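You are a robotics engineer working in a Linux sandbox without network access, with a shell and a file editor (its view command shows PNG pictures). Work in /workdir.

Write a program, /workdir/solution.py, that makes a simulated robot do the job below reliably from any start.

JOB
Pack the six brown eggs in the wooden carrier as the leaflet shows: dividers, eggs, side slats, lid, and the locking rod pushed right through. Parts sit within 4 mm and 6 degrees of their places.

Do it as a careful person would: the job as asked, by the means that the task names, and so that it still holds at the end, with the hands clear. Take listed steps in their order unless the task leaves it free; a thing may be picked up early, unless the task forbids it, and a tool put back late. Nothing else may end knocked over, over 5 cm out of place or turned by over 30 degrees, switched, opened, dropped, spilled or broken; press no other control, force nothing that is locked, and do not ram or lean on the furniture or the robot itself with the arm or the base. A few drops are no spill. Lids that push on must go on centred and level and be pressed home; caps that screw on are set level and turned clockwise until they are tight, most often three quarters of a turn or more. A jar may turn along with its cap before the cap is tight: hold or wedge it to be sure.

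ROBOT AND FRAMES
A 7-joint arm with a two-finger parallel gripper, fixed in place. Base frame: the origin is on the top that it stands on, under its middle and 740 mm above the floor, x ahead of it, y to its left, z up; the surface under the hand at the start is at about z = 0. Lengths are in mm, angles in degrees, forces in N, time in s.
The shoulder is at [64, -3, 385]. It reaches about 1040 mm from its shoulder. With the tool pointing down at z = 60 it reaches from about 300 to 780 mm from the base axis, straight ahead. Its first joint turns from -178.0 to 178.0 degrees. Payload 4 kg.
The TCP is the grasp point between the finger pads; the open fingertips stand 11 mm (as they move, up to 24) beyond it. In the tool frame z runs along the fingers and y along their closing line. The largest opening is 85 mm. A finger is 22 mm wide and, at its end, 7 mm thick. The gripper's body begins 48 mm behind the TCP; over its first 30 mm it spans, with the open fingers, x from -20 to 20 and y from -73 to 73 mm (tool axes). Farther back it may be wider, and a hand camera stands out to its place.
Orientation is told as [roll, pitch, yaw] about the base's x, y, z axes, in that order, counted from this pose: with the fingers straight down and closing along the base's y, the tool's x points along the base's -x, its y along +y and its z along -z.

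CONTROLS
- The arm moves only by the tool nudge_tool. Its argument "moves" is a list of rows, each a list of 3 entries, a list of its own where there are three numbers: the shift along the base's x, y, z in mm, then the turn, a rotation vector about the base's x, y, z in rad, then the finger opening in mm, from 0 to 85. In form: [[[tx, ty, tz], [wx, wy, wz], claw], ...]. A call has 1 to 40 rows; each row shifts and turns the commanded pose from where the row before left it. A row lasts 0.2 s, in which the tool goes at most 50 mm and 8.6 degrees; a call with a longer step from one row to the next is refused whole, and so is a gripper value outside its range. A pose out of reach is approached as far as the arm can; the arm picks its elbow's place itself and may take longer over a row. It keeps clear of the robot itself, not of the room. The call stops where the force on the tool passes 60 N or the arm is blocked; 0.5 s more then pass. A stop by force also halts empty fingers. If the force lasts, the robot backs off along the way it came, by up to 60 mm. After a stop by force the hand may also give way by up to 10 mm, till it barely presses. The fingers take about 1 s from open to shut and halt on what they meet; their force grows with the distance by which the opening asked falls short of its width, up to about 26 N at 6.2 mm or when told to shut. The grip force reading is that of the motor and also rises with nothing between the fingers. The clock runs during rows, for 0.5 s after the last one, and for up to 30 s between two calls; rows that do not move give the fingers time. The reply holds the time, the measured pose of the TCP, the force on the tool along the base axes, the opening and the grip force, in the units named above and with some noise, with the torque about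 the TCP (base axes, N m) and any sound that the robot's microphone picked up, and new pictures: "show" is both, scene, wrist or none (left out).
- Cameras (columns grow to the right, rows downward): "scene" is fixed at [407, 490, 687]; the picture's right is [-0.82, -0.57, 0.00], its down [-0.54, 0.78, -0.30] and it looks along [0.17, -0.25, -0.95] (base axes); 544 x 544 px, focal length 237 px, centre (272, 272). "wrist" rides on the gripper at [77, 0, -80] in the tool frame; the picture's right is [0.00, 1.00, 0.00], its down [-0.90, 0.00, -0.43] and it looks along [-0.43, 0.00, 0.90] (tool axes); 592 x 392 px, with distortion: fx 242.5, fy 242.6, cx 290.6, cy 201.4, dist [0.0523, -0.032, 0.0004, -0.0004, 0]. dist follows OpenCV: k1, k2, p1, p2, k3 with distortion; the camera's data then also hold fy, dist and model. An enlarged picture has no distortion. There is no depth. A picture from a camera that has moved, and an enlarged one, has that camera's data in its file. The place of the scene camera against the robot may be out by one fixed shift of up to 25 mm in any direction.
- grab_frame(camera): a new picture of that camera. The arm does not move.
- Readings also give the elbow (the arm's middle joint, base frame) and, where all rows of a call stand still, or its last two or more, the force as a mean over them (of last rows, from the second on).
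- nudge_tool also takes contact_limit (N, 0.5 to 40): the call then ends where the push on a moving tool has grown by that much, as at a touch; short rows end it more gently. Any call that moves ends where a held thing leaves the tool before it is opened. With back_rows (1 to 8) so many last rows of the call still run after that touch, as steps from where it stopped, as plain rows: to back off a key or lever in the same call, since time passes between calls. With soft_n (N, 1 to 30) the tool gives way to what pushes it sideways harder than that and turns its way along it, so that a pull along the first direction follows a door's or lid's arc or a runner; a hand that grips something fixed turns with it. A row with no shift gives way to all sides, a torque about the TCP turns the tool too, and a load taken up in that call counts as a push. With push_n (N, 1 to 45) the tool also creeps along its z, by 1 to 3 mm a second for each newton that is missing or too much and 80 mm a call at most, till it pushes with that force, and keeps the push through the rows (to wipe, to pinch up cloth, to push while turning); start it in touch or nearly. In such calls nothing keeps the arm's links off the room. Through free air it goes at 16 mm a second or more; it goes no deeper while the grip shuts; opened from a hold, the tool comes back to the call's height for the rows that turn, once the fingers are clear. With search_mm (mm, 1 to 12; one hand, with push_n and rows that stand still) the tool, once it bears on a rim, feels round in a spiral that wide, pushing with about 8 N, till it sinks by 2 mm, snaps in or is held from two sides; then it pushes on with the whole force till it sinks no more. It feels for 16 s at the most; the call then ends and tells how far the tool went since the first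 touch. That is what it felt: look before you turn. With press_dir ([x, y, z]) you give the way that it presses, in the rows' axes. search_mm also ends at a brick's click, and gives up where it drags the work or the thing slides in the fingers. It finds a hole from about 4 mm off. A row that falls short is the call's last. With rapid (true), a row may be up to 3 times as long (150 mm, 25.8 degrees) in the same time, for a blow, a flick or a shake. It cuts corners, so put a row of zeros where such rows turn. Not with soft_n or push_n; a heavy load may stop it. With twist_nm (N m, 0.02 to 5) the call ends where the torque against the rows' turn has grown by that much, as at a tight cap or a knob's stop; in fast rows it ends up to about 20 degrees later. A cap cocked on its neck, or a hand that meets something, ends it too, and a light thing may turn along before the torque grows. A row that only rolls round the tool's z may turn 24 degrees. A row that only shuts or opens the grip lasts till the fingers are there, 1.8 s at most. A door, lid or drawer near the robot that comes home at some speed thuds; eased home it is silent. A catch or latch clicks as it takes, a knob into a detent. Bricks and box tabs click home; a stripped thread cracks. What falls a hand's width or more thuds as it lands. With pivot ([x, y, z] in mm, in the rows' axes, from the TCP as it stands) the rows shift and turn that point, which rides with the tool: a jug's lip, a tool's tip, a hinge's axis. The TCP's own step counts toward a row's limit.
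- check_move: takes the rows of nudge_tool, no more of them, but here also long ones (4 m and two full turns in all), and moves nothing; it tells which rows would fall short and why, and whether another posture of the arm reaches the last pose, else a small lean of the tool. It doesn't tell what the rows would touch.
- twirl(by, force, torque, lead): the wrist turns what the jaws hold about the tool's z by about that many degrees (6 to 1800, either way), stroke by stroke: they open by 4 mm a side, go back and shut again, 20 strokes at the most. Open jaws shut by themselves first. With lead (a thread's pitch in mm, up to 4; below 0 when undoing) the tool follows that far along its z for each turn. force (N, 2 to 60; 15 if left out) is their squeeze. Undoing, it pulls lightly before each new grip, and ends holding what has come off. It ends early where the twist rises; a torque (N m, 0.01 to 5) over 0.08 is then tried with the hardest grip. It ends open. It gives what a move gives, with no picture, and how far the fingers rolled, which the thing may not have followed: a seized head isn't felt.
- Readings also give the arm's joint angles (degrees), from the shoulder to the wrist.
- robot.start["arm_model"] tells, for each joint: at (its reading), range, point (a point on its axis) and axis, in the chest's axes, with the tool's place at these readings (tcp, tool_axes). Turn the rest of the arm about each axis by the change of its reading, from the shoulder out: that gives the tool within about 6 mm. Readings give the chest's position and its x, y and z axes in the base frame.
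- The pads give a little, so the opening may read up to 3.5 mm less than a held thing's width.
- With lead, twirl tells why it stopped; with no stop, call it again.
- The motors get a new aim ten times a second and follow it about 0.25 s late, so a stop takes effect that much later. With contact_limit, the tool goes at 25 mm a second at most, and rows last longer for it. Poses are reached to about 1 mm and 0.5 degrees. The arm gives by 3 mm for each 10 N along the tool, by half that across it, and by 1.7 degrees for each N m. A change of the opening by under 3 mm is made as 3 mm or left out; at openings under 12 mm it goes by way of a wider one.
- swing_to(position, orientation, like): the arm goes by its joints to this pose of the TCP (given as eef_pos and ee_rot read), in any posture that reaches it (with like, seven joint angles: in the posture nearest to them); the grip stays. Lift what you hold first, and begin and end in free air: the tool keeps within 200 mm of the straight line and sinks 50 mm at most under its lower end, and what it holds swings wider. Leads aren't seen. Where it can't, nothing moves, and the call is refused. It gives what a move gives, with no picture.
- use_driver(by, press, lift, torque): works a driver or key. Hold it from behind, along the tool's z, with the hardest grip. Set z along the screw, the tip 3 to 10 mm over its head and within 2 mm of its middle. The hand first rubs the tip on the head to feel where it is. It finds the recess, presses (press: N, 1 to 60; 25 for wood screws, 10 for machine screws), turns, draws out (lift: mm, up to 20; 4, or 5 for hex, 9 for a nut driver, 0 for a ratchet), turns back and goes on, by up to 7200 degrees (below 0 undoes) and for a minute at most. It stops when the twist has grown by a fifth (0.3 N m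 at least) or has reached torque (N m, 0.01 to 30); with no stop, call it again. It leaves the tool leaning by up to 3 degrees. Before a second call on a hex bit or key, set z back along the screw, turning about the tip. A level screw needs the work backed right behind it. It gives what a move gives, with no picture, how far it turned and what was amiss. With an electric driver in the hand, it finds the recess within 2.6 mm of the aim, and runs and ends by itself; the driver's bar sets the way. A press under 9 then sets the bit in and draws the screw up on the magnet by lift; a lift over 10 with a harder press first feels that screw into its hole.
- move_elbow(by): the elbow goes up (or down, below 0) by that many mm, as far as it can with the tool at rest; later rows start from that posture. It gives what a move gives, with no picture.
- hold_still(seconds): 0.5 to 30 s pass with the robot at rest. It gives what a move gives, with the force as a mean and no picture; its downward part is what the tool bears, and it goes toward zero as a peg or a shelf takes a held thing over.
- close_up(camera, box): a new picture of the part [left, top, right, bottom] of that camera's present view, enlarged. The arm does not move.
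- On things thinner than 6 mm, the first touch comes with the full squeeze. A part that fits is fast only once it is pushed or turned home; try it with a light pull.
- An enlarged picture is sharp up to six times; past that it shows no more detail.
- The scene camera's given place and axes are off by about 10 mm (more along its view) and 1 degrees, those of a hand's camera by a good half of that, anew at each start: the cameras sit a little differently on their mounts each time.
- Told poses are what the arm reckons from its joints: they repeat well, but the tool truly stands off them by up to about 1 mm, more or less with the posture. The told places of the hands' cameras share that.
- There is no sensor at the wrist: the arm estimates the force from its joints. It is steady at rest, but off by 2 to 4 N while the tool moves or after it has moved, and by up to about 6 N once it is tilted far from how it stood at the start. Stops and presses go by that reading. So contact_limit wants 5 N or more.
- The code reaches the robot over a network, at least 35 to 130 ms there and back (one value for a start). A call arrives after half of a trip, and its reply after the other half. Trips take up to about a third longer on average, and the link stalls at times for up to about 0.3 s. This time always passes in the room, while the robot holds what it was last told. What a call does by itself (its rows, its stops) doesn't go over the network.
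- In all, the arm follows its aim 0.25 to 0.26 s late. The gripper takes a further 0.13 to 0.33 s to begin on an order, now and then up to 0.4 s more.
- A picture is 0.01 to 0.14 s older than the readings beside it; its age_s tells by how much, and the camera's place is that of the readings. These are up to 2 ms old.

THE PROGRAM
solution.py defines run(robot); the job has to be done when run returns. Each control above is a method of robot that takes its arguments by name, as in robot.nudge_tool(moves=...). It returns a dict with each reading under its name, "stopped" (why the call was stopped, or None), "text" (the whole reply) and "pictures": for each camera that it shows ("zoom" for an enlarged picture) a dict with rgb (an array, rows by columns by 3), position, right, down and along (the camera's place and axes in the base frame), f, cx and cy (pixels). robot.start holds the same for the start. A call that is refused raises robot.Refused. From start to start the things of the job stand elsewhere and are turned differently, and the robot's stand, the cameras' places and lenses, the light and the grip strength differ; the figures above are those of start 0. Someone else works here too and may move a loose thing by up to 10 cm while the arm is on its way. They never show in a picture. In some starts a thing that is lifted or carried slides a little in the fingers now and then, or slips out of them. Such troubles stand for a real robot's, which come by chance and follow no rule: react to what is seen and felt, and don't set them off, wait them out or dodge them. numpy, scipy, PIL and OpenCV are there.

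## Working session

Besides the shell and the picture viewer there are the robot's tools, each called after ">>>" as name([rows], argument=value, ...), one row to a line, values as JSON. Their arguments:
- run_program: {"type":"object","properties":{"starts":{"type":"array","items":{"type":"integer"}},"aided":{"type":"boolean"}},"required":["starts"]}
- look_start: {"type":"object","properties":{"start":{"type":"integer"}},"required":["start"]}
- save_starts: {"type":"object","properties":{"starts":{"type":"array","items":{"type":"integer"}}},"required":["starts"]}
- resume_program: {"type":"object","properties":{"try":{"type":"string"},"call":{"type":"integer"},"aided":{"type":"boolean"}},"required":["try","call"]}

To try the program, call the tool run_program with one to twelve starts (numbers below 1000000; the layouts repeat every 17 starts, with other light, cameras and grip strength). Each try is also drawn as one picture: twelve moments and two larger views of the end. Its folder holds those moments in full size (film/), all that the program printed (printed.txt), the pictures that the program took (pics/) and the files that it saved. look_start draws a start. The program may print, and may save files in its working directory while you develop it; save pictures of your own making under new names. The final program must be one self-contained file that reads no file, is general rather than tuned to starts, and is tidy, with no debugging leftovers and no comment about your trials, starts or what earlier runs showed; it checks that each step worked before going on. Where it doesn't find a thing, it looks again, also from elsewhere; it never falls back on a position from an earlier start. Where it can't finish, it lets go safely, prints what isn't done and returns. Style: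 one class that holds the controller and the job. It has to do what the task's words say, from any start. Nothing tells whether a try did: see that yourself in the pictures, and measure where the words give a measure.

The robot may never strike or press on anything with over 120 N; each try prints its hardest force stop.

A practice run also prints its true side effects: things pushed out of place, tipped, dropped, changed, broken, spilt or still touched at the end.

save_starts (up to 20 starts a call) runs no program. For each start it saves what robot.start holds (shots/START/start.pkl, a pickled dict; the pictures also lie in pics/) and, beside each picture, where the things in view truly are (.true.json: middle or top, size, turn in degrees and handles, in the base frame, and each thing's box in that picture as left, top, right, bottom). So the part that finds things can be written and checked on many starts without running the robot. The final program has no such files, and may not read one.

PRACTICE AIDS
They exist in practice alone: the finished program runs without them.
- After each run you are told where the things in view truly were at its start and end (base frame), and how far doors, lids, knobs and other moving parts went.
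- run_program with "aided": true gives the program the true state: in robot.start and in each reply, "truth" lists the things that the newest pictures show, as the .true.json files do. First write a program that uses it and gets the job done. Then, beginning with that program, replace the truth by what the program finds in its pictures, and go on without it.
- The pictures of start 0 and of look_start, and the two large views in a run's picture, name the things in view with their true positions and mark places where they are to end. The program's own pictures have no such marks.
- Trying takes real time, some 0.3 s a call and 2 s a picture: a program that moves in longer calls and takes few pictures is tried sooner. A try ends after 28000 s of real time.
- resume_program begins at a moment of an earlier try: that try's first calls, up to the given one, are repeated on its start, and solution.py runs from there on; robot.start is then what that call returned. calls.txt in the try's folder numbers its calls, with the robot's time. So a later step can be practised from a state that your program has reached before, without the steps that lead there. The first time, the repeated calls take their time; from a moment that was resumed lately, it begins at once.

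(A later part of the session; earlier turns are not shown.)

>>> run_program(starts=[132,115,139,140,141,149], aided=true)

```text
start 132: the program ran to its end; ended at 1273 s after 792 calls; force stops 0; side effects: none; picture: runs/038_start132/film.png
truly, at the start (base frame, mm): egg carrier middle [487.0, 74.0, 64.0], turned 68.0 degrees; long divider middle [300.0, -199.0, 24.0], turned 43.0 degrees; short divider middle [354.0, -258.0, 24.0], turned 43.0 degrees; side slat middle [273.0, -169.0, 26.0], turned 43.0 degrees; short divider middle [327.0, -228.0, 24.0], turned 43.0 degrees; side slat middle [246.0, -140.0, 26.0], turned 43.0 degrees; brown egg middle [665.0, 166.0, 37.0], turned 55.0 degrees; brown egg middle [708.0, 227.0, 37.0], turned 55.0 degrees; brown egg middle [752.0, 288.0, 37.0], turned 55.0 degrees; brown egg middle [726.0, 122.0, 37.0], turned 55.0 degrees; brown egg middle [770.0, 184.0, 37.0], turned 55.0 degrees; brown egg middle [813.0, 245.0, 37.0], turned 55.0 degrees; carrier lid middle [604.0, 343.0, 15.0], turned 42.0 degrees; locking rod middle [225.0, 14.0, 28.0], turned -48.0 degrees; egg board middle [739.0, 205.0, 7.0], turned 55.0 degrees; rod rest middle [224.0, 14.0, 15.0], turned 42.0 degrees
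truly, at the end (base frame, mm): egg carrier middle [487.0, 75.0, 64.0], turned 68.0 degrees; side slat middle [432.0, 97.0, 56.0], turned 68.0 degrees; carrier lid middle [487.0, 74.0, 87.0], turned 68.0 degrees; locking rod middle [486.0, 70.0, 109.0], turned 158.0 degrees; carrier leaflet middle [281.0, 326.0, 133.0], turned 48.0 degrees; rod rest middle [224.0, 14.0, 15.0], turned 42.0 degrees; egg board middle [739.0, 205.0, 7.0], turned 55.0 degrees; slotted board middle [300.0, -199.0, 9.0], turned 43.0 degrees

start 115: the program ran to its end; ended at 2865 s after 1390 calls; force stops 0; side effects: none; picture: runs/038_start115/film.png
truly, at the start (base frame, mm): egg carrier middle [487.0, 75.0, 64.0], turned 68.0 degrees; long divider middle [300.0, -199.0, 24.0], turned 43.0 degrees; short divider middle [354.0, -258.0, 24.0], turned 43.0 degrees; side slat middle [273.0, -169.0, 26.0], turned 43.0 degrees; short divider middle [327.0, -228.0, 24.0], turned 43.0 degrees; side slat middle [246.0, -140.0, 26.0], turned 43.0 degrees; brown egg middle [665.0, 166.0, 37.0], turned 55.0 degrees; brown egg middle [708.0, 227.0, 37.0], turned 55.0 degrees; brown egg middle [752.0, 288.0, 37.0], turned 55.0 degrees; brown egg middle [726.0, 123.0, 37.0], turned 55.0 degrees; brown egg middle [770.0, 184.0, 37.0], turned 55.0 degrees; brown egg middle [813.0, 245.0, 37.0], turned 55.0 degrees; carrier lid middle [604.0, 343.0, 15.0], turned 42.0 degrees; locking rod middle [225.0, 14.0, 28.0], turned -48.0 degrees; carrier leaflet middle [281.0, 326.0, 133.0], turned 48.0 degrees
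truly, at the end (base frame, mm): egg carrier middle [486.0, 74.0, 64.0], turned 68.0 degrees; long divider middle [486.0, 74.0, 26.0], turned 68.0 degrees; short divider middle [497.0, 102.0, 26.0], turned -22.0 degrees; side slat middle [273.0, -169.0, 26.0], turned 43.0 degrees; short divider middle [475.0, 48.0, 26.0], turned -22.0 degrees; side slat middle [246.0, -140.0, 26.0], turned 43.0 degrees; brown egg middle [708.0, 227.0, 37.0], turned 55.0 degrees; brown egg middle [752.0, 288.0, 37.0], turned 55.0 degrees; brown egg middle [726.0, 123.0, 37.0], turned 55.0 degrees; brown egg middle [770.0, 184.0, 37.0], turned 55.0 degrees; brown egg middle [813.0, 245.0, 37.0], turned 55.0 degrees; carrier lid middle [604.0, 343.0, 15.0], turned 42.0 degrees; locking rod middle [225.0, 14.0, 28.0], turned -48.0 degrees; egg board middle [739.0, 205.0, 7.0], turned 55.0 degrees

start 139: the program ran to its end; ended at 1178 s after 754 calls; force stops 0; side effects: none; picture: runs/038_start139/film.png
truly, at the start (base frame, mm): egg carrier middle [507.0, 86.0, 64.0], turned 52.0 degrees; long divider middle [378.0, -115.0, 24.0], turned 32.0 degrees; short divider middle [421.0, -183.0, 24.0], turned 32.0 degrees; side slat middle [357.0, -81.0, 26.0], turned 32.0 degrees; short divider middle [400.0, -149.0, 24.0], turned 32.0 degrees; side slat middle [335.0, -48.0, 26.0], turned 32.0 degrees; brown egg middle [685.0, 176.0, 37.0], turned 48.0 degrees; brown egg middle [735.0, 232.0, 37.0], turned 48.0 degrees; brown egg middle [786.0, 287.0, 37.0], turned 48.0 degrees; brown egg middle [740.0, 126.0, 37.0], turned 48.0 degrees; brown egg middle [791.0, 181.0, 37.0], turned 48.0 degrees; brown egg middle [841.0, 236.0, 37.0], turned 48.0 degrees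; carrier lid middle [656.0, 356.0, 15.0], turned 44.0 degrees; locking rod middle [232.0, 16.0, 28.0], turned -56.0 degrees; slotted board middle [378.0, -115.0, 9.0], turned 32.0 degrees; rod rest middle [230.0, 16.0, 15.0], turned 34.0 degrees
truly, at the end (base frame, mm): egg carrier middle [506.0, 86.0, 64.0], turned 52.0 degrees; side slat middle [459.0, 123.0, 56.0], turned 52.0 degrees; carrier lid middle [507.0, 86.0, 87.0], turned 52.0 degrees; locking rod middle [504.0, 82.0, 109.0], turned 142.0 degrees; carrier leaflet middle [316.0, 354.0, 133.0], turned 45.0 degrees; slotted board middle [379.0, -116.0, 9.0], turned 32.0 degrees; rod rest middle [231.0, 16.0, 15.0], turned 34.0 degrees; egg board middle [762.0, 206.0, 7.0], turned 48.0 degrees

start 140: the program ran to its end; ended at 1275 s after 743 calls; force stops 0; side effects: none; picture: runs/038_start140/film.png
truly, at the start (base frame, mm): egg carrier middle [483.0, 117.0, 64.0], turned 29.0 degrees; long divider middle [341.0, -148.0, 24.0], turned 71.0 degrees; short divider middle [417.0, -174.0, 24.0], turned 71.0 degrees; side slat middle [303.0, -136.0, 26.0], turned 71.0 degrees; short divider middle [379.0, -161.0, 24.0], turned 71.0 degrees; side slat middle [265.0, -123.0, 26.0], turned 71.0 degrees; brown egg middle [680.0, 197.0, 37.0], turned 46.0 degrees; brown egg middle [732.0, 251.0, 37.0], turned 46.0 degrees; brown egg middle [785.0, 305.0, 37.0], turned 46.0 degrees; brown egg middle [733.0, 145.0, 37.0], turned 46.0 degrees; brown egg middle [786.0, 199.0, 37.0], turned 46.0 degrees; brown egg middle [838.0, 252.0, 37.0], turned 46.0 degrees; carrier lid middle [634.0, 424.0, 15.0], turned 24.0 degrees; locking rod middle [200.0, -55.0, 28.0], turned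 -48.0 degrees; carrier leaflet middle [279.0, 254.0, 133.0], turned 51.0 degrees
truly, at the end (base frame, mm): egg carrier middle [483.0, 116.0, 64.0], turned 29.0 degrees; side slat middle [512.0, 64.0, 56.0], turned 28.0 degrees; carrier lid middle [483.0, 117.0, 87.0], turned 28.0 degrees; locking rod middle [479.0, 115.0, 109.0], turned 118.0 degrees; carrier leaflet middle [279.0, 254.0, 133.0], turned 51.0 degrees; egg board middle [758.0, 225.0, 7.0], turned 46.0 degrees; slotted board middle [341.0, -149.0, 9.0], turned 71.0 degrees; rod rest middle [199.0, -55.0, 15.0], turned 42.0 degrees

start 141: the program ran to its end; ended at 1335 s after 798 calls; force stops 0; side effects: none; picture: runs/038_start141/film.png
truly, at the start (base frame, mm): egg carrier middle [447.0, 58.0, 64.0], turned 17.0 degrees; long divider middle [297.0, -185.0, 24.0], turned 47.0 degrees; short divider middle [355.0, -240.0, 24.0], turned 47.0 degrees; side slat middle [267.0, -158.0, 26.0], turned 47.0 degrees; short divider middle [326.0, -213.0, 24.0], turned 47.0 degrees; side slat middle [238.0, -131.0, 26.0], turned 47.0 degrees; brown egg middle [637.0, 171.0, 37.0], turned 35.0 degrees; brown egg middle [698.0, 214.0, 37.0], turned 35.0 degrees; brown egg middle [759.0, 257.0, 37.0], turned 35.0 degrees; brown egg middle [680.0, 110.0, 37.0], turned 35.0 degrees; brown egg middle [741.0, 153.0, 37.0], turned 35.0 degrees; brown egg middle [803.0, 196.0, 37.0], turned 35.0 degrees; carrier lid middle [613.0, 348.0, 15.0], turned 42.0 degrees; locking rod middle [186.0, -48.0, 28.0], turned -45.0 degrees; carrier leaflet middle [275.0, 283.0, 133.0], turned 46.0 degrees
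truly, at the end (base frame, mm): egg carrier middle [448.0, 58.0, 64.0], turned 17.0 degrees; side slat middle [465.0, 0.0, 56.0], turned 16.0 degrees; carrier lid middle [447.0, 58.0, 87.0], turned 17.0 degrees; locking rod middle [444.0, 57.0, 109.0], turned -73.0 degrees; carrier leaflet middle [275.0, 283.0, 133.0], turned 46.0 degrees; rod rest middle [185.0, -48.0, 15.0], turned 45.0 degrees; egg board middle [719.0, 183.0, 7.0], turned 35.0 degrees; slotted board middle [297.0, -186.0, 9.0], turned 47.0 degrees

start 149: the program ran to its end; ended at 1098 s after 464 calls; force stops 0; side effects: carrier cross1 on the floor; picture: runs/038_start149/film.png
truly, at the start (base frame, mm): egg carrier middle [487.0, 74.0, 64.0], turned 68.0 degrees; long divider middle [300.0, -199.0, 24.0], turned 43.0 degrees; short divider middle [354.0, -258.0, 24.0], turned 43.0 degrees; side slat middle [273.0, -169.0, 26.0], turned 43.0 degrees; short divider middle [327.0, -228.0, 24.0], turned 43.0 degrees; side slat middle [246.0, -140.0, 26.0], turned 43.0 degrees; brown egg middle [665.0, 166.0, 37.0], turned 55.0 degrees; brown egg middle [708.0, 227.0, 37.0], turned 55.0 degrees; brown egg middle [752.0, 288.0, 37.0], turned 55.0 degrees; brown egg middle [726.0, 122.0, 37.0], turned 55.0 degrees; brown egg middle [770.0, 184.0, 37.0], turned 55.0 degrees; brown egg middle [813.0, 245.0, 37.0], turned 55.0 degrees; carrier lid middle [604.0, 343.0, 15.0], turned 42.0 degrees; locking rod middle [225.0, 14.0, 28.0], turned -48.0 degrees; carrier leaflet middle [281.0, 326.0, 133.0], turned 48.0 degrees; rod rest middle [224.0, 14.0, 15.0], turned 42.0 degrees
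truly, at the end (base frame, mm): egg carrier middle [487.0, 74.0, 64.0], turned 68.0 degrees; long divider middle [487.0, 74.0, 26.0], turned 68.0 degrees; side slat middle [273.0, -170.0, 26.0], turned 43.0 degrees; short divider middle [476.0, 48.0, 26.0], turned -22.0 degrees; side slat middle [246.0, -140.0, 26.0], turned 43.0 degrees; brown egg middle [665.0, 166.0, 37.0], turned 55.0 degrees; brown egg middle [708.0, 227.0, 37.0], turned 55.0 degrees; brown egg middle [752.0, 288.0, 37.0], turned 55.0 degrees; brown egg middle [726.0, 122.0, 37.0], turned 55.0 degrees; brown egg middle [770.0, 184.0, 37.0], turned 55.0 degrees; brown egg middle [813.0, 245.0, 37.0], turned 55.0 degrees; carrier lid middle [604.0, 343.0, 15.0], turned 42.0 degrees; locking rod middle [225.0, 14.0, 28.0], turned -48.0 degrees; carrier leaflet middle [281.0, 326.0, 133.0], turned 48.0 degrees; rod rest middle [224.0, 14.0, 15.0], turned 42.0 degrees
```

```bash
cd /workdir && python3 ev.py 038 700
```

```text
038_start115/printed.txt +long118 +short156 +short198 SLIP@232z106 [493,5,32]y172t44 STAND294 SLIP@308z62 T313:fingers missed it. [492,5,33]y174t42 STAND353 T369:fingers missed it. [491,5,33]y175t40 STAND432 T450:fingers missed it. STAND494 T512:fingers missed it. [493,5,33]y175t40 STAND556 T572:fingers missed it. STAND635 T651:fingers missed it. [492,6,33]y174t38 STAND695 T715:fingers missed it. STAND778 T796:fingers missed it. STAND840 T858:fingers missed it. STAND902 T920:fingers missed it. STAND964 T982:fingers missed it. STAND1045 T1064:fingers missed it. STAND1108 T1125:fingers missed it. STAND1169 T1185:fingers missed it. [485,75,64]y68t0 STAND1229 T1245:fingers missed it. STAND1289 T1306:fingers missed it.
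038_start132/printed.txt +long110 +short150 +short192 +egg278 +egg323 +egg368 +egg415 +egg492 +egg553 +slat621 +slat660 +lid709 +rod791 DONE
038_start139/printed.txt +long117 +short151 +short193 +egg245 +egg288 +egg330 +egg375 +egg464 +egg517 +slat586 +slat629 +lid673 +rod753 DONE
038_start140/printed.txt +long123 +short158 +short197 +egg247 +egg294 +egg334 +egg378 +egg421 +egg464 +slat540 +slat582 T601:is no longer where was. [483,116,180]y29t0 +lid671 +rod742 DONE
038_start141/printed.txt +long119 +short155 +short194 +egg314 +egg356 +egg399 +egg440 +egg516 +egg559 +slat634 +slat671 +lid713 +rod797 DONE
038_start149/printed.txt +long113 +short150 SLIP@169z193 [863,-505,-738]y76t90 S Stopped: no short divider was found. Not done: short divider
```

```bash
cd /workdir && cat fl2.sh; grep -n "Trouble\|Stopped" runs/038_start115/printed.txt runs/038_start149/printed.txt | cut -c1-220
```

```text
#!/bin/bash
# fl2.sh RUN from to [pattern]
awk -v a=$2 -v b=$3 '/^ #/{n=substr($1,2)+0} n>=a && n<=b' runs/$1/printed.txt | grep -E "${4:-.}" | grep -v '^ *$' | sed -E 's/  */ /g; s/ M\[[^]]*\]//; s/ q\[[^]]*\]//; s/ ev 0.00//; s/ t[0-9.]+ / /; s/; the commanded.*//; s/\[ /[/g; s/, /,/g; s/(\.[0-9])[0-9]+/\1/g' | cut -c1-${5:-150}
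runs/038_start115/printed.txt:261:Trouble with the egg: the arm did not get to [493.   9. 106.] (stopped in row 6: the held thing left the tool; the commanded pose is now the measured one).
runs/038_start115/printed.txt:353:Trouble with the egg: the fingers missed it.
runs/038_start115/printed.txt:422:Trouble with the egg: the fingers missed it.
runs/038_start115/printed.txt:511:Trouble with the egg: the fingers missed it.
runs/038_start115/printed.txt:584:Trouble with the egg: the fingers missed it.
runs/038_start115/printed.txt:656:Trouble with the egg: the fingers missed it.
runs/038_start115/printed.txt:742:Trouble with the egg: the fingers missed it.
runs/038_start115/printed.txt:818:Trouble with the egg: the fingers missed it.
runs/038_start115/printed.txt:906:Trouble with the egg: the fingers missed it.
runs/038_start115/printed.txt:979:Trouble with the egg: the fingers missed it.
runs/038_start115/printed.txt:1052:Trouble with the egg: the fingers missed it.
runs/038_start115/printed.txt:1125:Trouble with the egg: the fingers missed it.
runs/038_start115/printed.txt:1214:Trouble with the egg: the fingers missed it.
runs/038_start115/printed.txt:1286:Trouble with the egg: the fingers missed it.
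runs/038_start115/printed.txt:1358:Trouble with the egg: the fingers missed it.
runs/038_start115/printed.txt:1430:Trouble with the egg: the fingers missed it.
runs/038_start115/printed.txt:1502:Trouble with the egg: the fingers missed it.
runs/038_start115/printed.txt:1575:Trouble with the egg: the fingers missed it.
runs/038_start115/printed.txt:1599:Stopped: the egg could not be put in its place. Not done: egg, egg, egg, egg, egg, egg, side slat, side slat, lid, locking rod.
runs/038_start149/printed.txt:182:Trouble with the short divider: the arm was stopped on its way (the held thing left the tool; the commanded pose is now the measured one).
runs/038_start149/printed.txt:424:Stopped: no short divider was found. Not done: short divider, egg, egg, egg, egg, egg, egg, side slat, side slat, lid, locking rod.
```

```bash
cd /workdir && ./fl2.sh 038_start149 150 176 '.' 200
```

```text
 #151 nudge p[437.5,95.5,209.7] r[0.1,25.0,158.0] F[0.5,-2.7,0.3] w23.9 g0.0 
 #152 swing p[504.2,19.8,205.9] r[0.0,24.3,174.2] F[-0.3,-1.3,1.3] w23.9 g0.0 
 #153 swing p[509.9,5.1,205.1] r[0.2,24.1,176.8] F[0.4,-2.3,2.1] w23.9 g0.0 
 #154 swing p[513.7,-12.0,204.6] r[0.4,23.8,179.8] F[-1.5,-2.6,0.7] w23.9 g0.0 
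 #155 swing p[516.4,-28.4,203.6] r[0.5,23.8,-177.7] F[-0.2,-1.3,0.0] w23.9 g0.0 
 #156 swing p[516.9,-45.9,203.5] r[0.5,23.8,-174.9] F[-1.3,-1.0,0.1] w23.9 g0.0 
 #157 swing p[507.8,-99.9,201.2] r[0.9,23.2,-166.8] F[-0.3,-2.7,1.0] w23.9 g0.1 
 #158 swing p[436.1,-206.9,198.3] r[0.9,22.7,-150.5] F[1.9,-1.0,1.5] w23.9 g0.0 
 #159 swing p[327.3,-281.3,195.3] r[1.4,22.1,-137.1] F[0.3,-1.9,0.6] w23.9 g0.0 
 #160 nudge p[327.2,-280.3,172.1] r[1.2,22.1,-137.0] F[1.0,-1.9,0.0] w23.9 g0.0 
 fit short [46] approach sup 0.7 ev 0.7 d[0.5 -0.0 -0.0 0.0 -0. 0. ] -> [354.3 -257.8 10.5 42.5 -0.0 -1.1] 
 #162 nudge p[328.2,-281.0,91.9] r[1.2,22.1,-137.1] F[0.1,-1.8,0.3] w23.9 g0.0 
 fit short [47] approach sup 0.8 ev 0.8 d[-0.6 -0.3 -0.0 -0.0 -0. -0. ] -> [354.1 -258.5 10.4 42.5 -0.0 -1.1] 
 #164 nudge p[330.0,-279.5,64.3] r[1.2,22.1,-137.1] F[0.3,-2.0,0.4] w23.9 g0.1 
 settle 1 [[0.4,-0.1,0.0]]
 #165 nudge p[336.1,-274.5,44.2] r[1.2,22.1,-137.0] F[0.1,-2.3,1.1] w23.9 g0.1 
 #166 nudge p[336.1,-274.5,44.2] r[1.2,22.1,-137.0] F[0.0,-2.5,1.1] w4.0 g22.8 
 #167 nudge p[336.1,-273.7,84.0] r[1.2,22.1,-137.0] F[-0.1,-2.0,-0.6] w4.0 g22.4 
 #168 nudge p[335.6,-273.6,195.6] r[1.3,22.1,-137.0] F[1.7,-1.5,-1.0] w4.0 g21.9 
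 #169 swing p[403.6,-238.7,193.6] r[0.7,21.4,-144.7] F[2.7,0.0,1.0] w0.0 g20.5 the held thing left the tool
Trouble with the short divider: the arm was stopped on its way (the held thing left the tool
 #170 nudge p[401.3,-242.5,193.2] r[0.8,21.2,-145.0] F[1.7,-1.2,0.1] w9.9 g0.1 {'heard': 'thud'}
 #171 nudge p[389.5,-250.7,230.4] r[0.9,21.1,-145.0] F[0.9,-1.5,-0.1] w9.9 g0.0 
 #172 swing p[455.7,-105.8,235.9] r[0.4,23.2,-127.0] F[1.2,-1.3,0.4] w9.9 g0.0 
 #173 swing p[466.2,22.7,239.4] r[0.1,24.8,-112.0] F[0.2,-2.8,-1.4] w9.9 g0.1 
 TRUTH short divider [863,-505,-738] 76.0 90
 fit carrier [48,49] see_carrier sup 0.8 d[-0.1 -0.2 -0.0 -0.0 0.0 0.0] -> [486.9 74.0 -0.0 67.9 0.0 0.0] 
 #176 nudge p[466.2,22.4,239.4] r[0.1,24.9,-112.0] F[0.3,-2.8,-1.4] w85.2 g0.1 
```

```bash
cd /workdir && ./fl2.sh 038_start115 215 240 '.' 190; echo ......; ./fl2.sh 038_start115 290 316 '.' 190;  echo ......; ./fl2.sh 038_start115 350 372 '.' 190
```

```text
 #216 nudge p[665.3,166.0,117.3] r[-0.2,-0.1,-164.8] F[-0.1,-1.4,1.0] w55.9 g0.1 
 fit egg [60] approach sup 0.9 ev 0.8 d[0.0 0.1 -0.0 -0. 0. -0. ] -> [665.6 165.4 36.2 15.2 1.5 -0.7] 
 #218 nudge p[665.6,166.2,89.1] r[-0.2,-0.1,-164.8] F[1.2,-0.8,1.0] w55.9 g0.1 
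 settle 1 [[0.1,0.2,-0.0]]
 #219 nudge p[665.3,166.2,66.8] r[-0.2,-0.1,-164.8] F[0.2,-1.0,0.8] w55.9 g0.2 
 #220 nudge p[665.4,166.3,67.2] r[-0.2,-0.1,-164.8] F[0.2,-1.2,0.7] w55.9 g0.0 
 #221 nudge p[665.1,166.1,66.7] r[-0.2,-0.1,-164.8] F[1.6,-0.2,-0.6] w55.9 g0.0 
 settle 2 [[-0.3,0.2,-0.4]]
 #222 nudge p[665.3,166.0,67.7] r[0.1,0.1,-164.9] F[1.6,-4.0,2.8] w34.8 g8.8 
 #223 nudge p[665.1,166.1,67.7] r[0.3,0.1,-164.9] F[1.3,-3.6,3.1] w34.3 g15.6 
 #224 nudge p[665.2,166.0,67.7] r[0.0,-0.2,-164.9] F[0.9,-3.8,3.1] w34.3 g24.5 
 #225 nudge p[665.6,166.6,135.2] r[-0.1,-0.3,-164.9] F[-0.3,-1.5,-0.6] w34.3 g25.3 
 #226 nudge p[584.3,34.5,135.7] r[-0.8,1.5,-112.0] F[0.6,-0.5,0.2] w34.3 g24.2 
 carried at 135.4
 fit carrier [61,62,63] see_carrier sup 0.8 d[-0.0 0.1 -0.2 0. -0. -0.0] -> [487.2 73.7 -0.2 68.0 -0. -0.0] 
 fit egg [61,62,63] see_held sup 0.9 d[-0.2 0.2 -0.1 0. -0.0 -0. ] -> [584.2 35.1 104.1 68.1 -0.1 0.0] hand [-0.1 0.2 -31.3 0.1 1.3 -0.7]
 fit egg [61,62,63] see_held sup 0.9 d[-0.4 0.3 -0.4 0. -0.8 -0.1] -> [584.1 35. 103.8 68.1 -0.9 -0.1] hand [-0.2 0.3 -31.5 0.1 0.5 -0.9]
 #230 nudge p[584.3,34.5,135.5] r[-0.8,1.5,-112.0] F[0.6,-0.6,0.2] w34.3 g24.6 
 #231 nudge p[492.7,10.0,135.2] r[-0.9,0.5,-112.0] F[0.4,-1.2,-1.5] w34.3 g24.9 
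 carried at 134.9
 #232 nudge p[492.6,9.3,106.2] r[-0.8,0.5,-112.0] F[0.6,-0.8,1.2] w23.7 g0.1 stopped in row 6: the held thing left the tool
Trouble with the egg: the arm did not get to [493. 9. 106.] (stopped in row 6: the held thing left the tool
 #233 nudge p[492.6,9.3,106.1] r[-0.8,0.5,-112.0] F[0.5,-1.0,1.3] w33.5 g0.0 
 #234 nudge p[493.1,8.8,146.6] r[-0.8,0.6,-112.0] F[1.2,-1.7,-0.1] w33.5 g0.2 
 #235 nudge p[493.0,8.8,195.8] r[-0.8,0.6,-112.0] F[1.4,0.5,-0.8] w33.5 g0.1 
 #236 swing p[482.9,14.0,219.3] r[-0.6,13.6,-111.8] F[-0.2,-1.3,1.2] w33.5 g0.1 
 #237 swing p[467.6,23.4,239.9] r[-0.1,25.1,-112.1] F[-1.2,-2.0,-0.6] w33.5 g0.2 
 TRUTH short divider [497,102,26] -22.0 180
 TRUTH brown egg [493,5,32] 172.0 44
 fit carrier [64,65] see_carrier sup 0.8 d[-0.2 0.6 0.2 -0.3 -0. -0. ] -> [486.5 73.7 0.2 67.7 -0. -0. ] 
 #240 nudge p[467.6,23.4,239.7] r[-0.1,25.1,-112.1] F[-1.3,-2.0,-0.4] w85.3 g0.0 
......
 #290 swing p[465.1,12.1,194.8] r[0.2,19.9,-179.3] F[2.2,-3.9,2.8] w85.3 g0.1 
 #291 swing p[463.1,42.4,194.9] r[0.3,19.9,-179.3] F[1.9,-2.3,0.4] w85.3 g0.0 
 #292 swing p[450.9,93.9,194.7] r[0.0,19.7,-179.3] F[0.9,-1.8,1.8] w85.3 g0.0 
 #293 nudge p[450.7,94.4,153.3] r[0.2,20.0,-179.2] F[1.8,-0.4,2.7] w85.3 g0.0 
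 fit egg [78,79] study_egg sup 0.9 d[-0.4 -0.1 -1.0 -0.0 1.4 -0.8] -> [492.6 5.6 32.1 59.9 -31.3 33.2] 
 fit egg [78,79] study_egg sup 0.9 d[-0.0 -0. 0.0 -0. -0.4 0.0] -> [492.6 5.6 32.1 59.7 -31.7 33.4] 
 fit egg [78,79] study_egg sup 0.7 d[-0.2 1.3 1.1 -0.1 -3.0 5.9] -> [491.5 6.5 33.1 -122.9 35.0 150.2] 
 fit egg [78,79] study_egg sup 0.7 d[0.0 -0.0 -0.0 0. -0.7 0.4 ] -> [491.6 6.4 33.1 -123.3 35.7 150.4] 
STAND_EGG call 294
FIND board 0
 #295 nudge p[450.9,94.4,153.4] r[0.2,20.0,-179.2] F[1.9,-0.6,2.5] w53.3 g0.0 
 #296 nudge p[451.1,94.4,194.9] r[0.2,20.0,-179.2] F[2.4,0.2,1.1] w53.3 g0.1 
 #297 swing p[453.0,22.8,195.4] r[0.0,11.4,134.4] F[1.1,-2.3,0.1] w53.3 g0.0 
 #298 swing p[492.6,6.0,194.4] r[0.2,-0.2,70.1] F[-0.2,-0.9,-0.3] w53.3 g0.1 
 #299 nudge p[492.4,6.1,192.5] r[0.1,-0.2,70.2] F[1.1,0.0,0.9] w53.3 g0.1 
 fit egg [80] approach sup 0.9 ev 0.7 d[-0.5 -0.2 0.2 0. -0.6 -0.5] -> [492.6 5.0 31.9 59.2 -32.2 33.0] 
 #301 nudge p[491.9,5.9,111.9] r[-0.2,-0.5,69.2] F[1.0,-1.5,1.6] w53.3 g0.1 
 fit egg [81] approach sup 0.9 ev 0.7 d[0.2 -0. -0.0 -0. -0.0 0.0] -> [492.7 5.2 32.0 59.2 -32.2 33.1] 
 #303 nudge p[492.4,5.7,84.3] r[-0.2,-0.5,69.2] F[0.5,-0.7,1.6] w53.3 g0.0 
 settle 1 [[-0.5,0.0,-0.0]]
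 #304 nudge p[491.5,5.8,62.5] r[-0.2,-0.5,69.2] F[1.9,-1.1,1.3] w53.3 g0.1 
 #305 nudge p[491.7,5.7,62.8] r[-0.2,-0.5,69.2] F[2.0,-1.0,1.4] w53.3 g0.0 
 #306 nudge p[492.8,5.6,61.7] r[-0.2,-0.5,69.2] F[1.9,-2.0,1.2] w53.3 g0.1 
 #307 nudge p[492.4,5.6,62.0] r[-0.2,-0.5,69.2] F[0.1,-0.5,0.4] w53.3 g0.1 
 settle 3 [[-0.2,-0.0,-0.3]]
 #308 nudge p[493.1,5.1,62.6] r[-0.2,-0.6,69.1] F[0.2,-0.9,3.9] w37.7 g0.8 stopped in row 3: the held thing left the tool
 #309 nudge p[493.5,5.0,64.1] r[-0.3,-0.6,69.1] F[-0.2,-1.6,4.7] w35.6 g6.9 
 #310 nudge p[494.0,4.9,65.4] r[-0.3,-0.6,69.1] F[1.2,-2.1,5.5] w34.1 g11.0 
 #311 nudge p[493.9,5.0,65.8] r[-0.5,-0.6,69.1] F[0.6,-1.9,6.9] w33.5 g15.7 
 #312 nudge p[493.8,5.1,66.6] r[-0.4,-0.7,69.1] F[-0.9,-3.0,8.0] w32.5 g22.0 
 #313 nudge p[493.7,5.0,68.8] r[-0.2,-0.6,69.1] F[1.2,-1.5,2.1] w53.3 g0.0 
Trouble with the egg: the fingers missed it.
 #314 nudge p[493.6,5.0,68.7] r[-0.2,-0.6,69.1] F[1.2,-1.5,2.1] w53.3 g0.0 
 #315 nudge p[493.1,4.9,103.0] r[-0.3,-0.6,69.1] F[-0.2,-1.0,-2.1] w53.3 g0.0 
 #316 nudge p[492.5,4.7,189.1] r[-0.2,-0.6,69.1] F[0.9,-2.0,-0.3] w53.3 g0.0 
......
 #350 swing p[462.8,42.4,195.9] r[0.0,20.0,-179.3] F[1.0,-2.6,2.3] w85.3 g0.0 
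 #351 swing p[450.8,94.4,195.7] r[0.0,20.0,-179.3] F[1.9,-1.7,1.8] w85.3 g0.0 
 #352 nudge p[450.4,93.6,152.9] r[0.0,20.0,-179.3] F[2.0,-1.1,2.5] w85.3 g0.1 
 fit egg [88,89] study_egg sup 0.9 d[-0.0 -0.2 -0.5 0.0 -1.7 -0.5] -> [492.0 5.4 32.4 -0.0 4.3 41.2] 
 fit egg [88,89] study_egg sup 0.9 d[-0. -0.0 -0.0 -0. 0.0 0.2] -> [492.0 5.4 32.4 0.0 4.4 41.5] 
 fit egg [88,89] study_egg sup 0.6 d[0.3 0.7 2.0 -0.2 -5.6 4.2] -> [491.6 7.0 32.0 177.5 -1.3 142.5 ] 
 fit egg [88,89] study_egg sup 0.6 d[-0.2 -0.4 1.7 -0.0 -1.1 2.8] -> [491.8 7.7 30.3 176.9 -0.4 145.3] 
STAND_EGG call 353
FIND board 0
 #354 nudge p[450.6,93.6,153.0] r[0.0,20.0,-179.3] F[1.9,-1.0,2.5] w51.2 g0.0 
 #355 nudge p[450.7,93.7,195.5] r[0.0,20.0,-179.3] F[1.8,-0.5,3.8] w51.2 g0.1 
 #356 swing p[452.5,22.2,195.5] r[0.2,11.5,134.7] F[0.0,-1.5,0.8] w51.2 g0.0 
 #357 swing p[492.8,6.3,194.9] r[0.2,-0.2,70.0] F[1.7,-2.2,1.7] w51.2 g0.0 
 #358 nudge p[492.5,6.2,192.7] r[0.1,-0.2,70.1] F[1.3,-1.7,1.4] w51.2 g0.0 
 fit egg [90] approach sup 1.0 ev 0.7 d[-0.0 -0.2 0.1 -0. -0.2 0.0] -> [491.9 5.1 32.4 -0.1 4.2 41.6] 
 #360 nudge p[492.1,6.1,112.6] r[-0.3,0.0,69.6] F[1.1,0.0,0.6] w51.2 g0.1 
 fit egg [91] approach sup 1.0 ev 0.7 d[-0.1 -0.1 -0.0 -0. -0.1 0. ] -> [491.8 5.0 32.2 -0.2 4.0 41.6 ] 
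 #362 nudge p[492.0,6.1,85.3] r[-0.3,0.0,69.6] F[1.0,-1.1,1.1] w51.2 g0.1 
 settle 1 [[-0.8,0.4,0.6]]
 #363 nudge p[491.7,6.0,62.1] r[-0.3,0.0,69.6] F[0.2,0.1,0.9] w51.2 g0.2 
 #364 nudge p[491.8,6.0,62.5] r[-0.3,0.0,69.6] F[0.3,0.0,1.0] w51.2 g0.1 
 settle 1 [[-0.7,0.0,-0.1]]
 #365 nudge p[492.1,5.8,63.2] r[-0.4,0.0,69.6] F[1.6,-1.1,2.9] w35.6 g0.6 
 #366 nudge p[491.9,5.8,63.6] r[-0.3,0.0,69.6] F[0.0,-0.8,2.9] w34.3 g8.5 
 #367 nudge p[492.0,5.8,63.5] r[-0.2,0.1,69.7] F[0.7,-0.9,3.2] w34.1 g14.8 
 #368 nudge p[492.0,5.7,63.5] r[-0.2,-0.2,69.7] F[-0.4,-1.7,3.1] w34.1 g24.7 
 #369 nudge p[491.8,5.8,62.5] r[-0.2,-0.2,69.7] F[-0.2,-1.6,0.1] w50.7 g0.0 
Trouble with the egg: the fingers missed it.
 #370 nudge p[491.8,5.8,62.5] r[-0.2,-0.2,69.7] F[0.0,-1.7,0.0] w50.7 g0.0 
 #371 nudge p[491.7,5.5,103.2] r[-0.3,-0.2,69.7] F[0.4,-2.3,-1.5] w50.7 g0.0 
 #372 nudge p[491.2,5.8,195.8] r[-0.3,-0.2,69.7] F[1.9,-3.1,-0.9] w50.7 g0.0 
```

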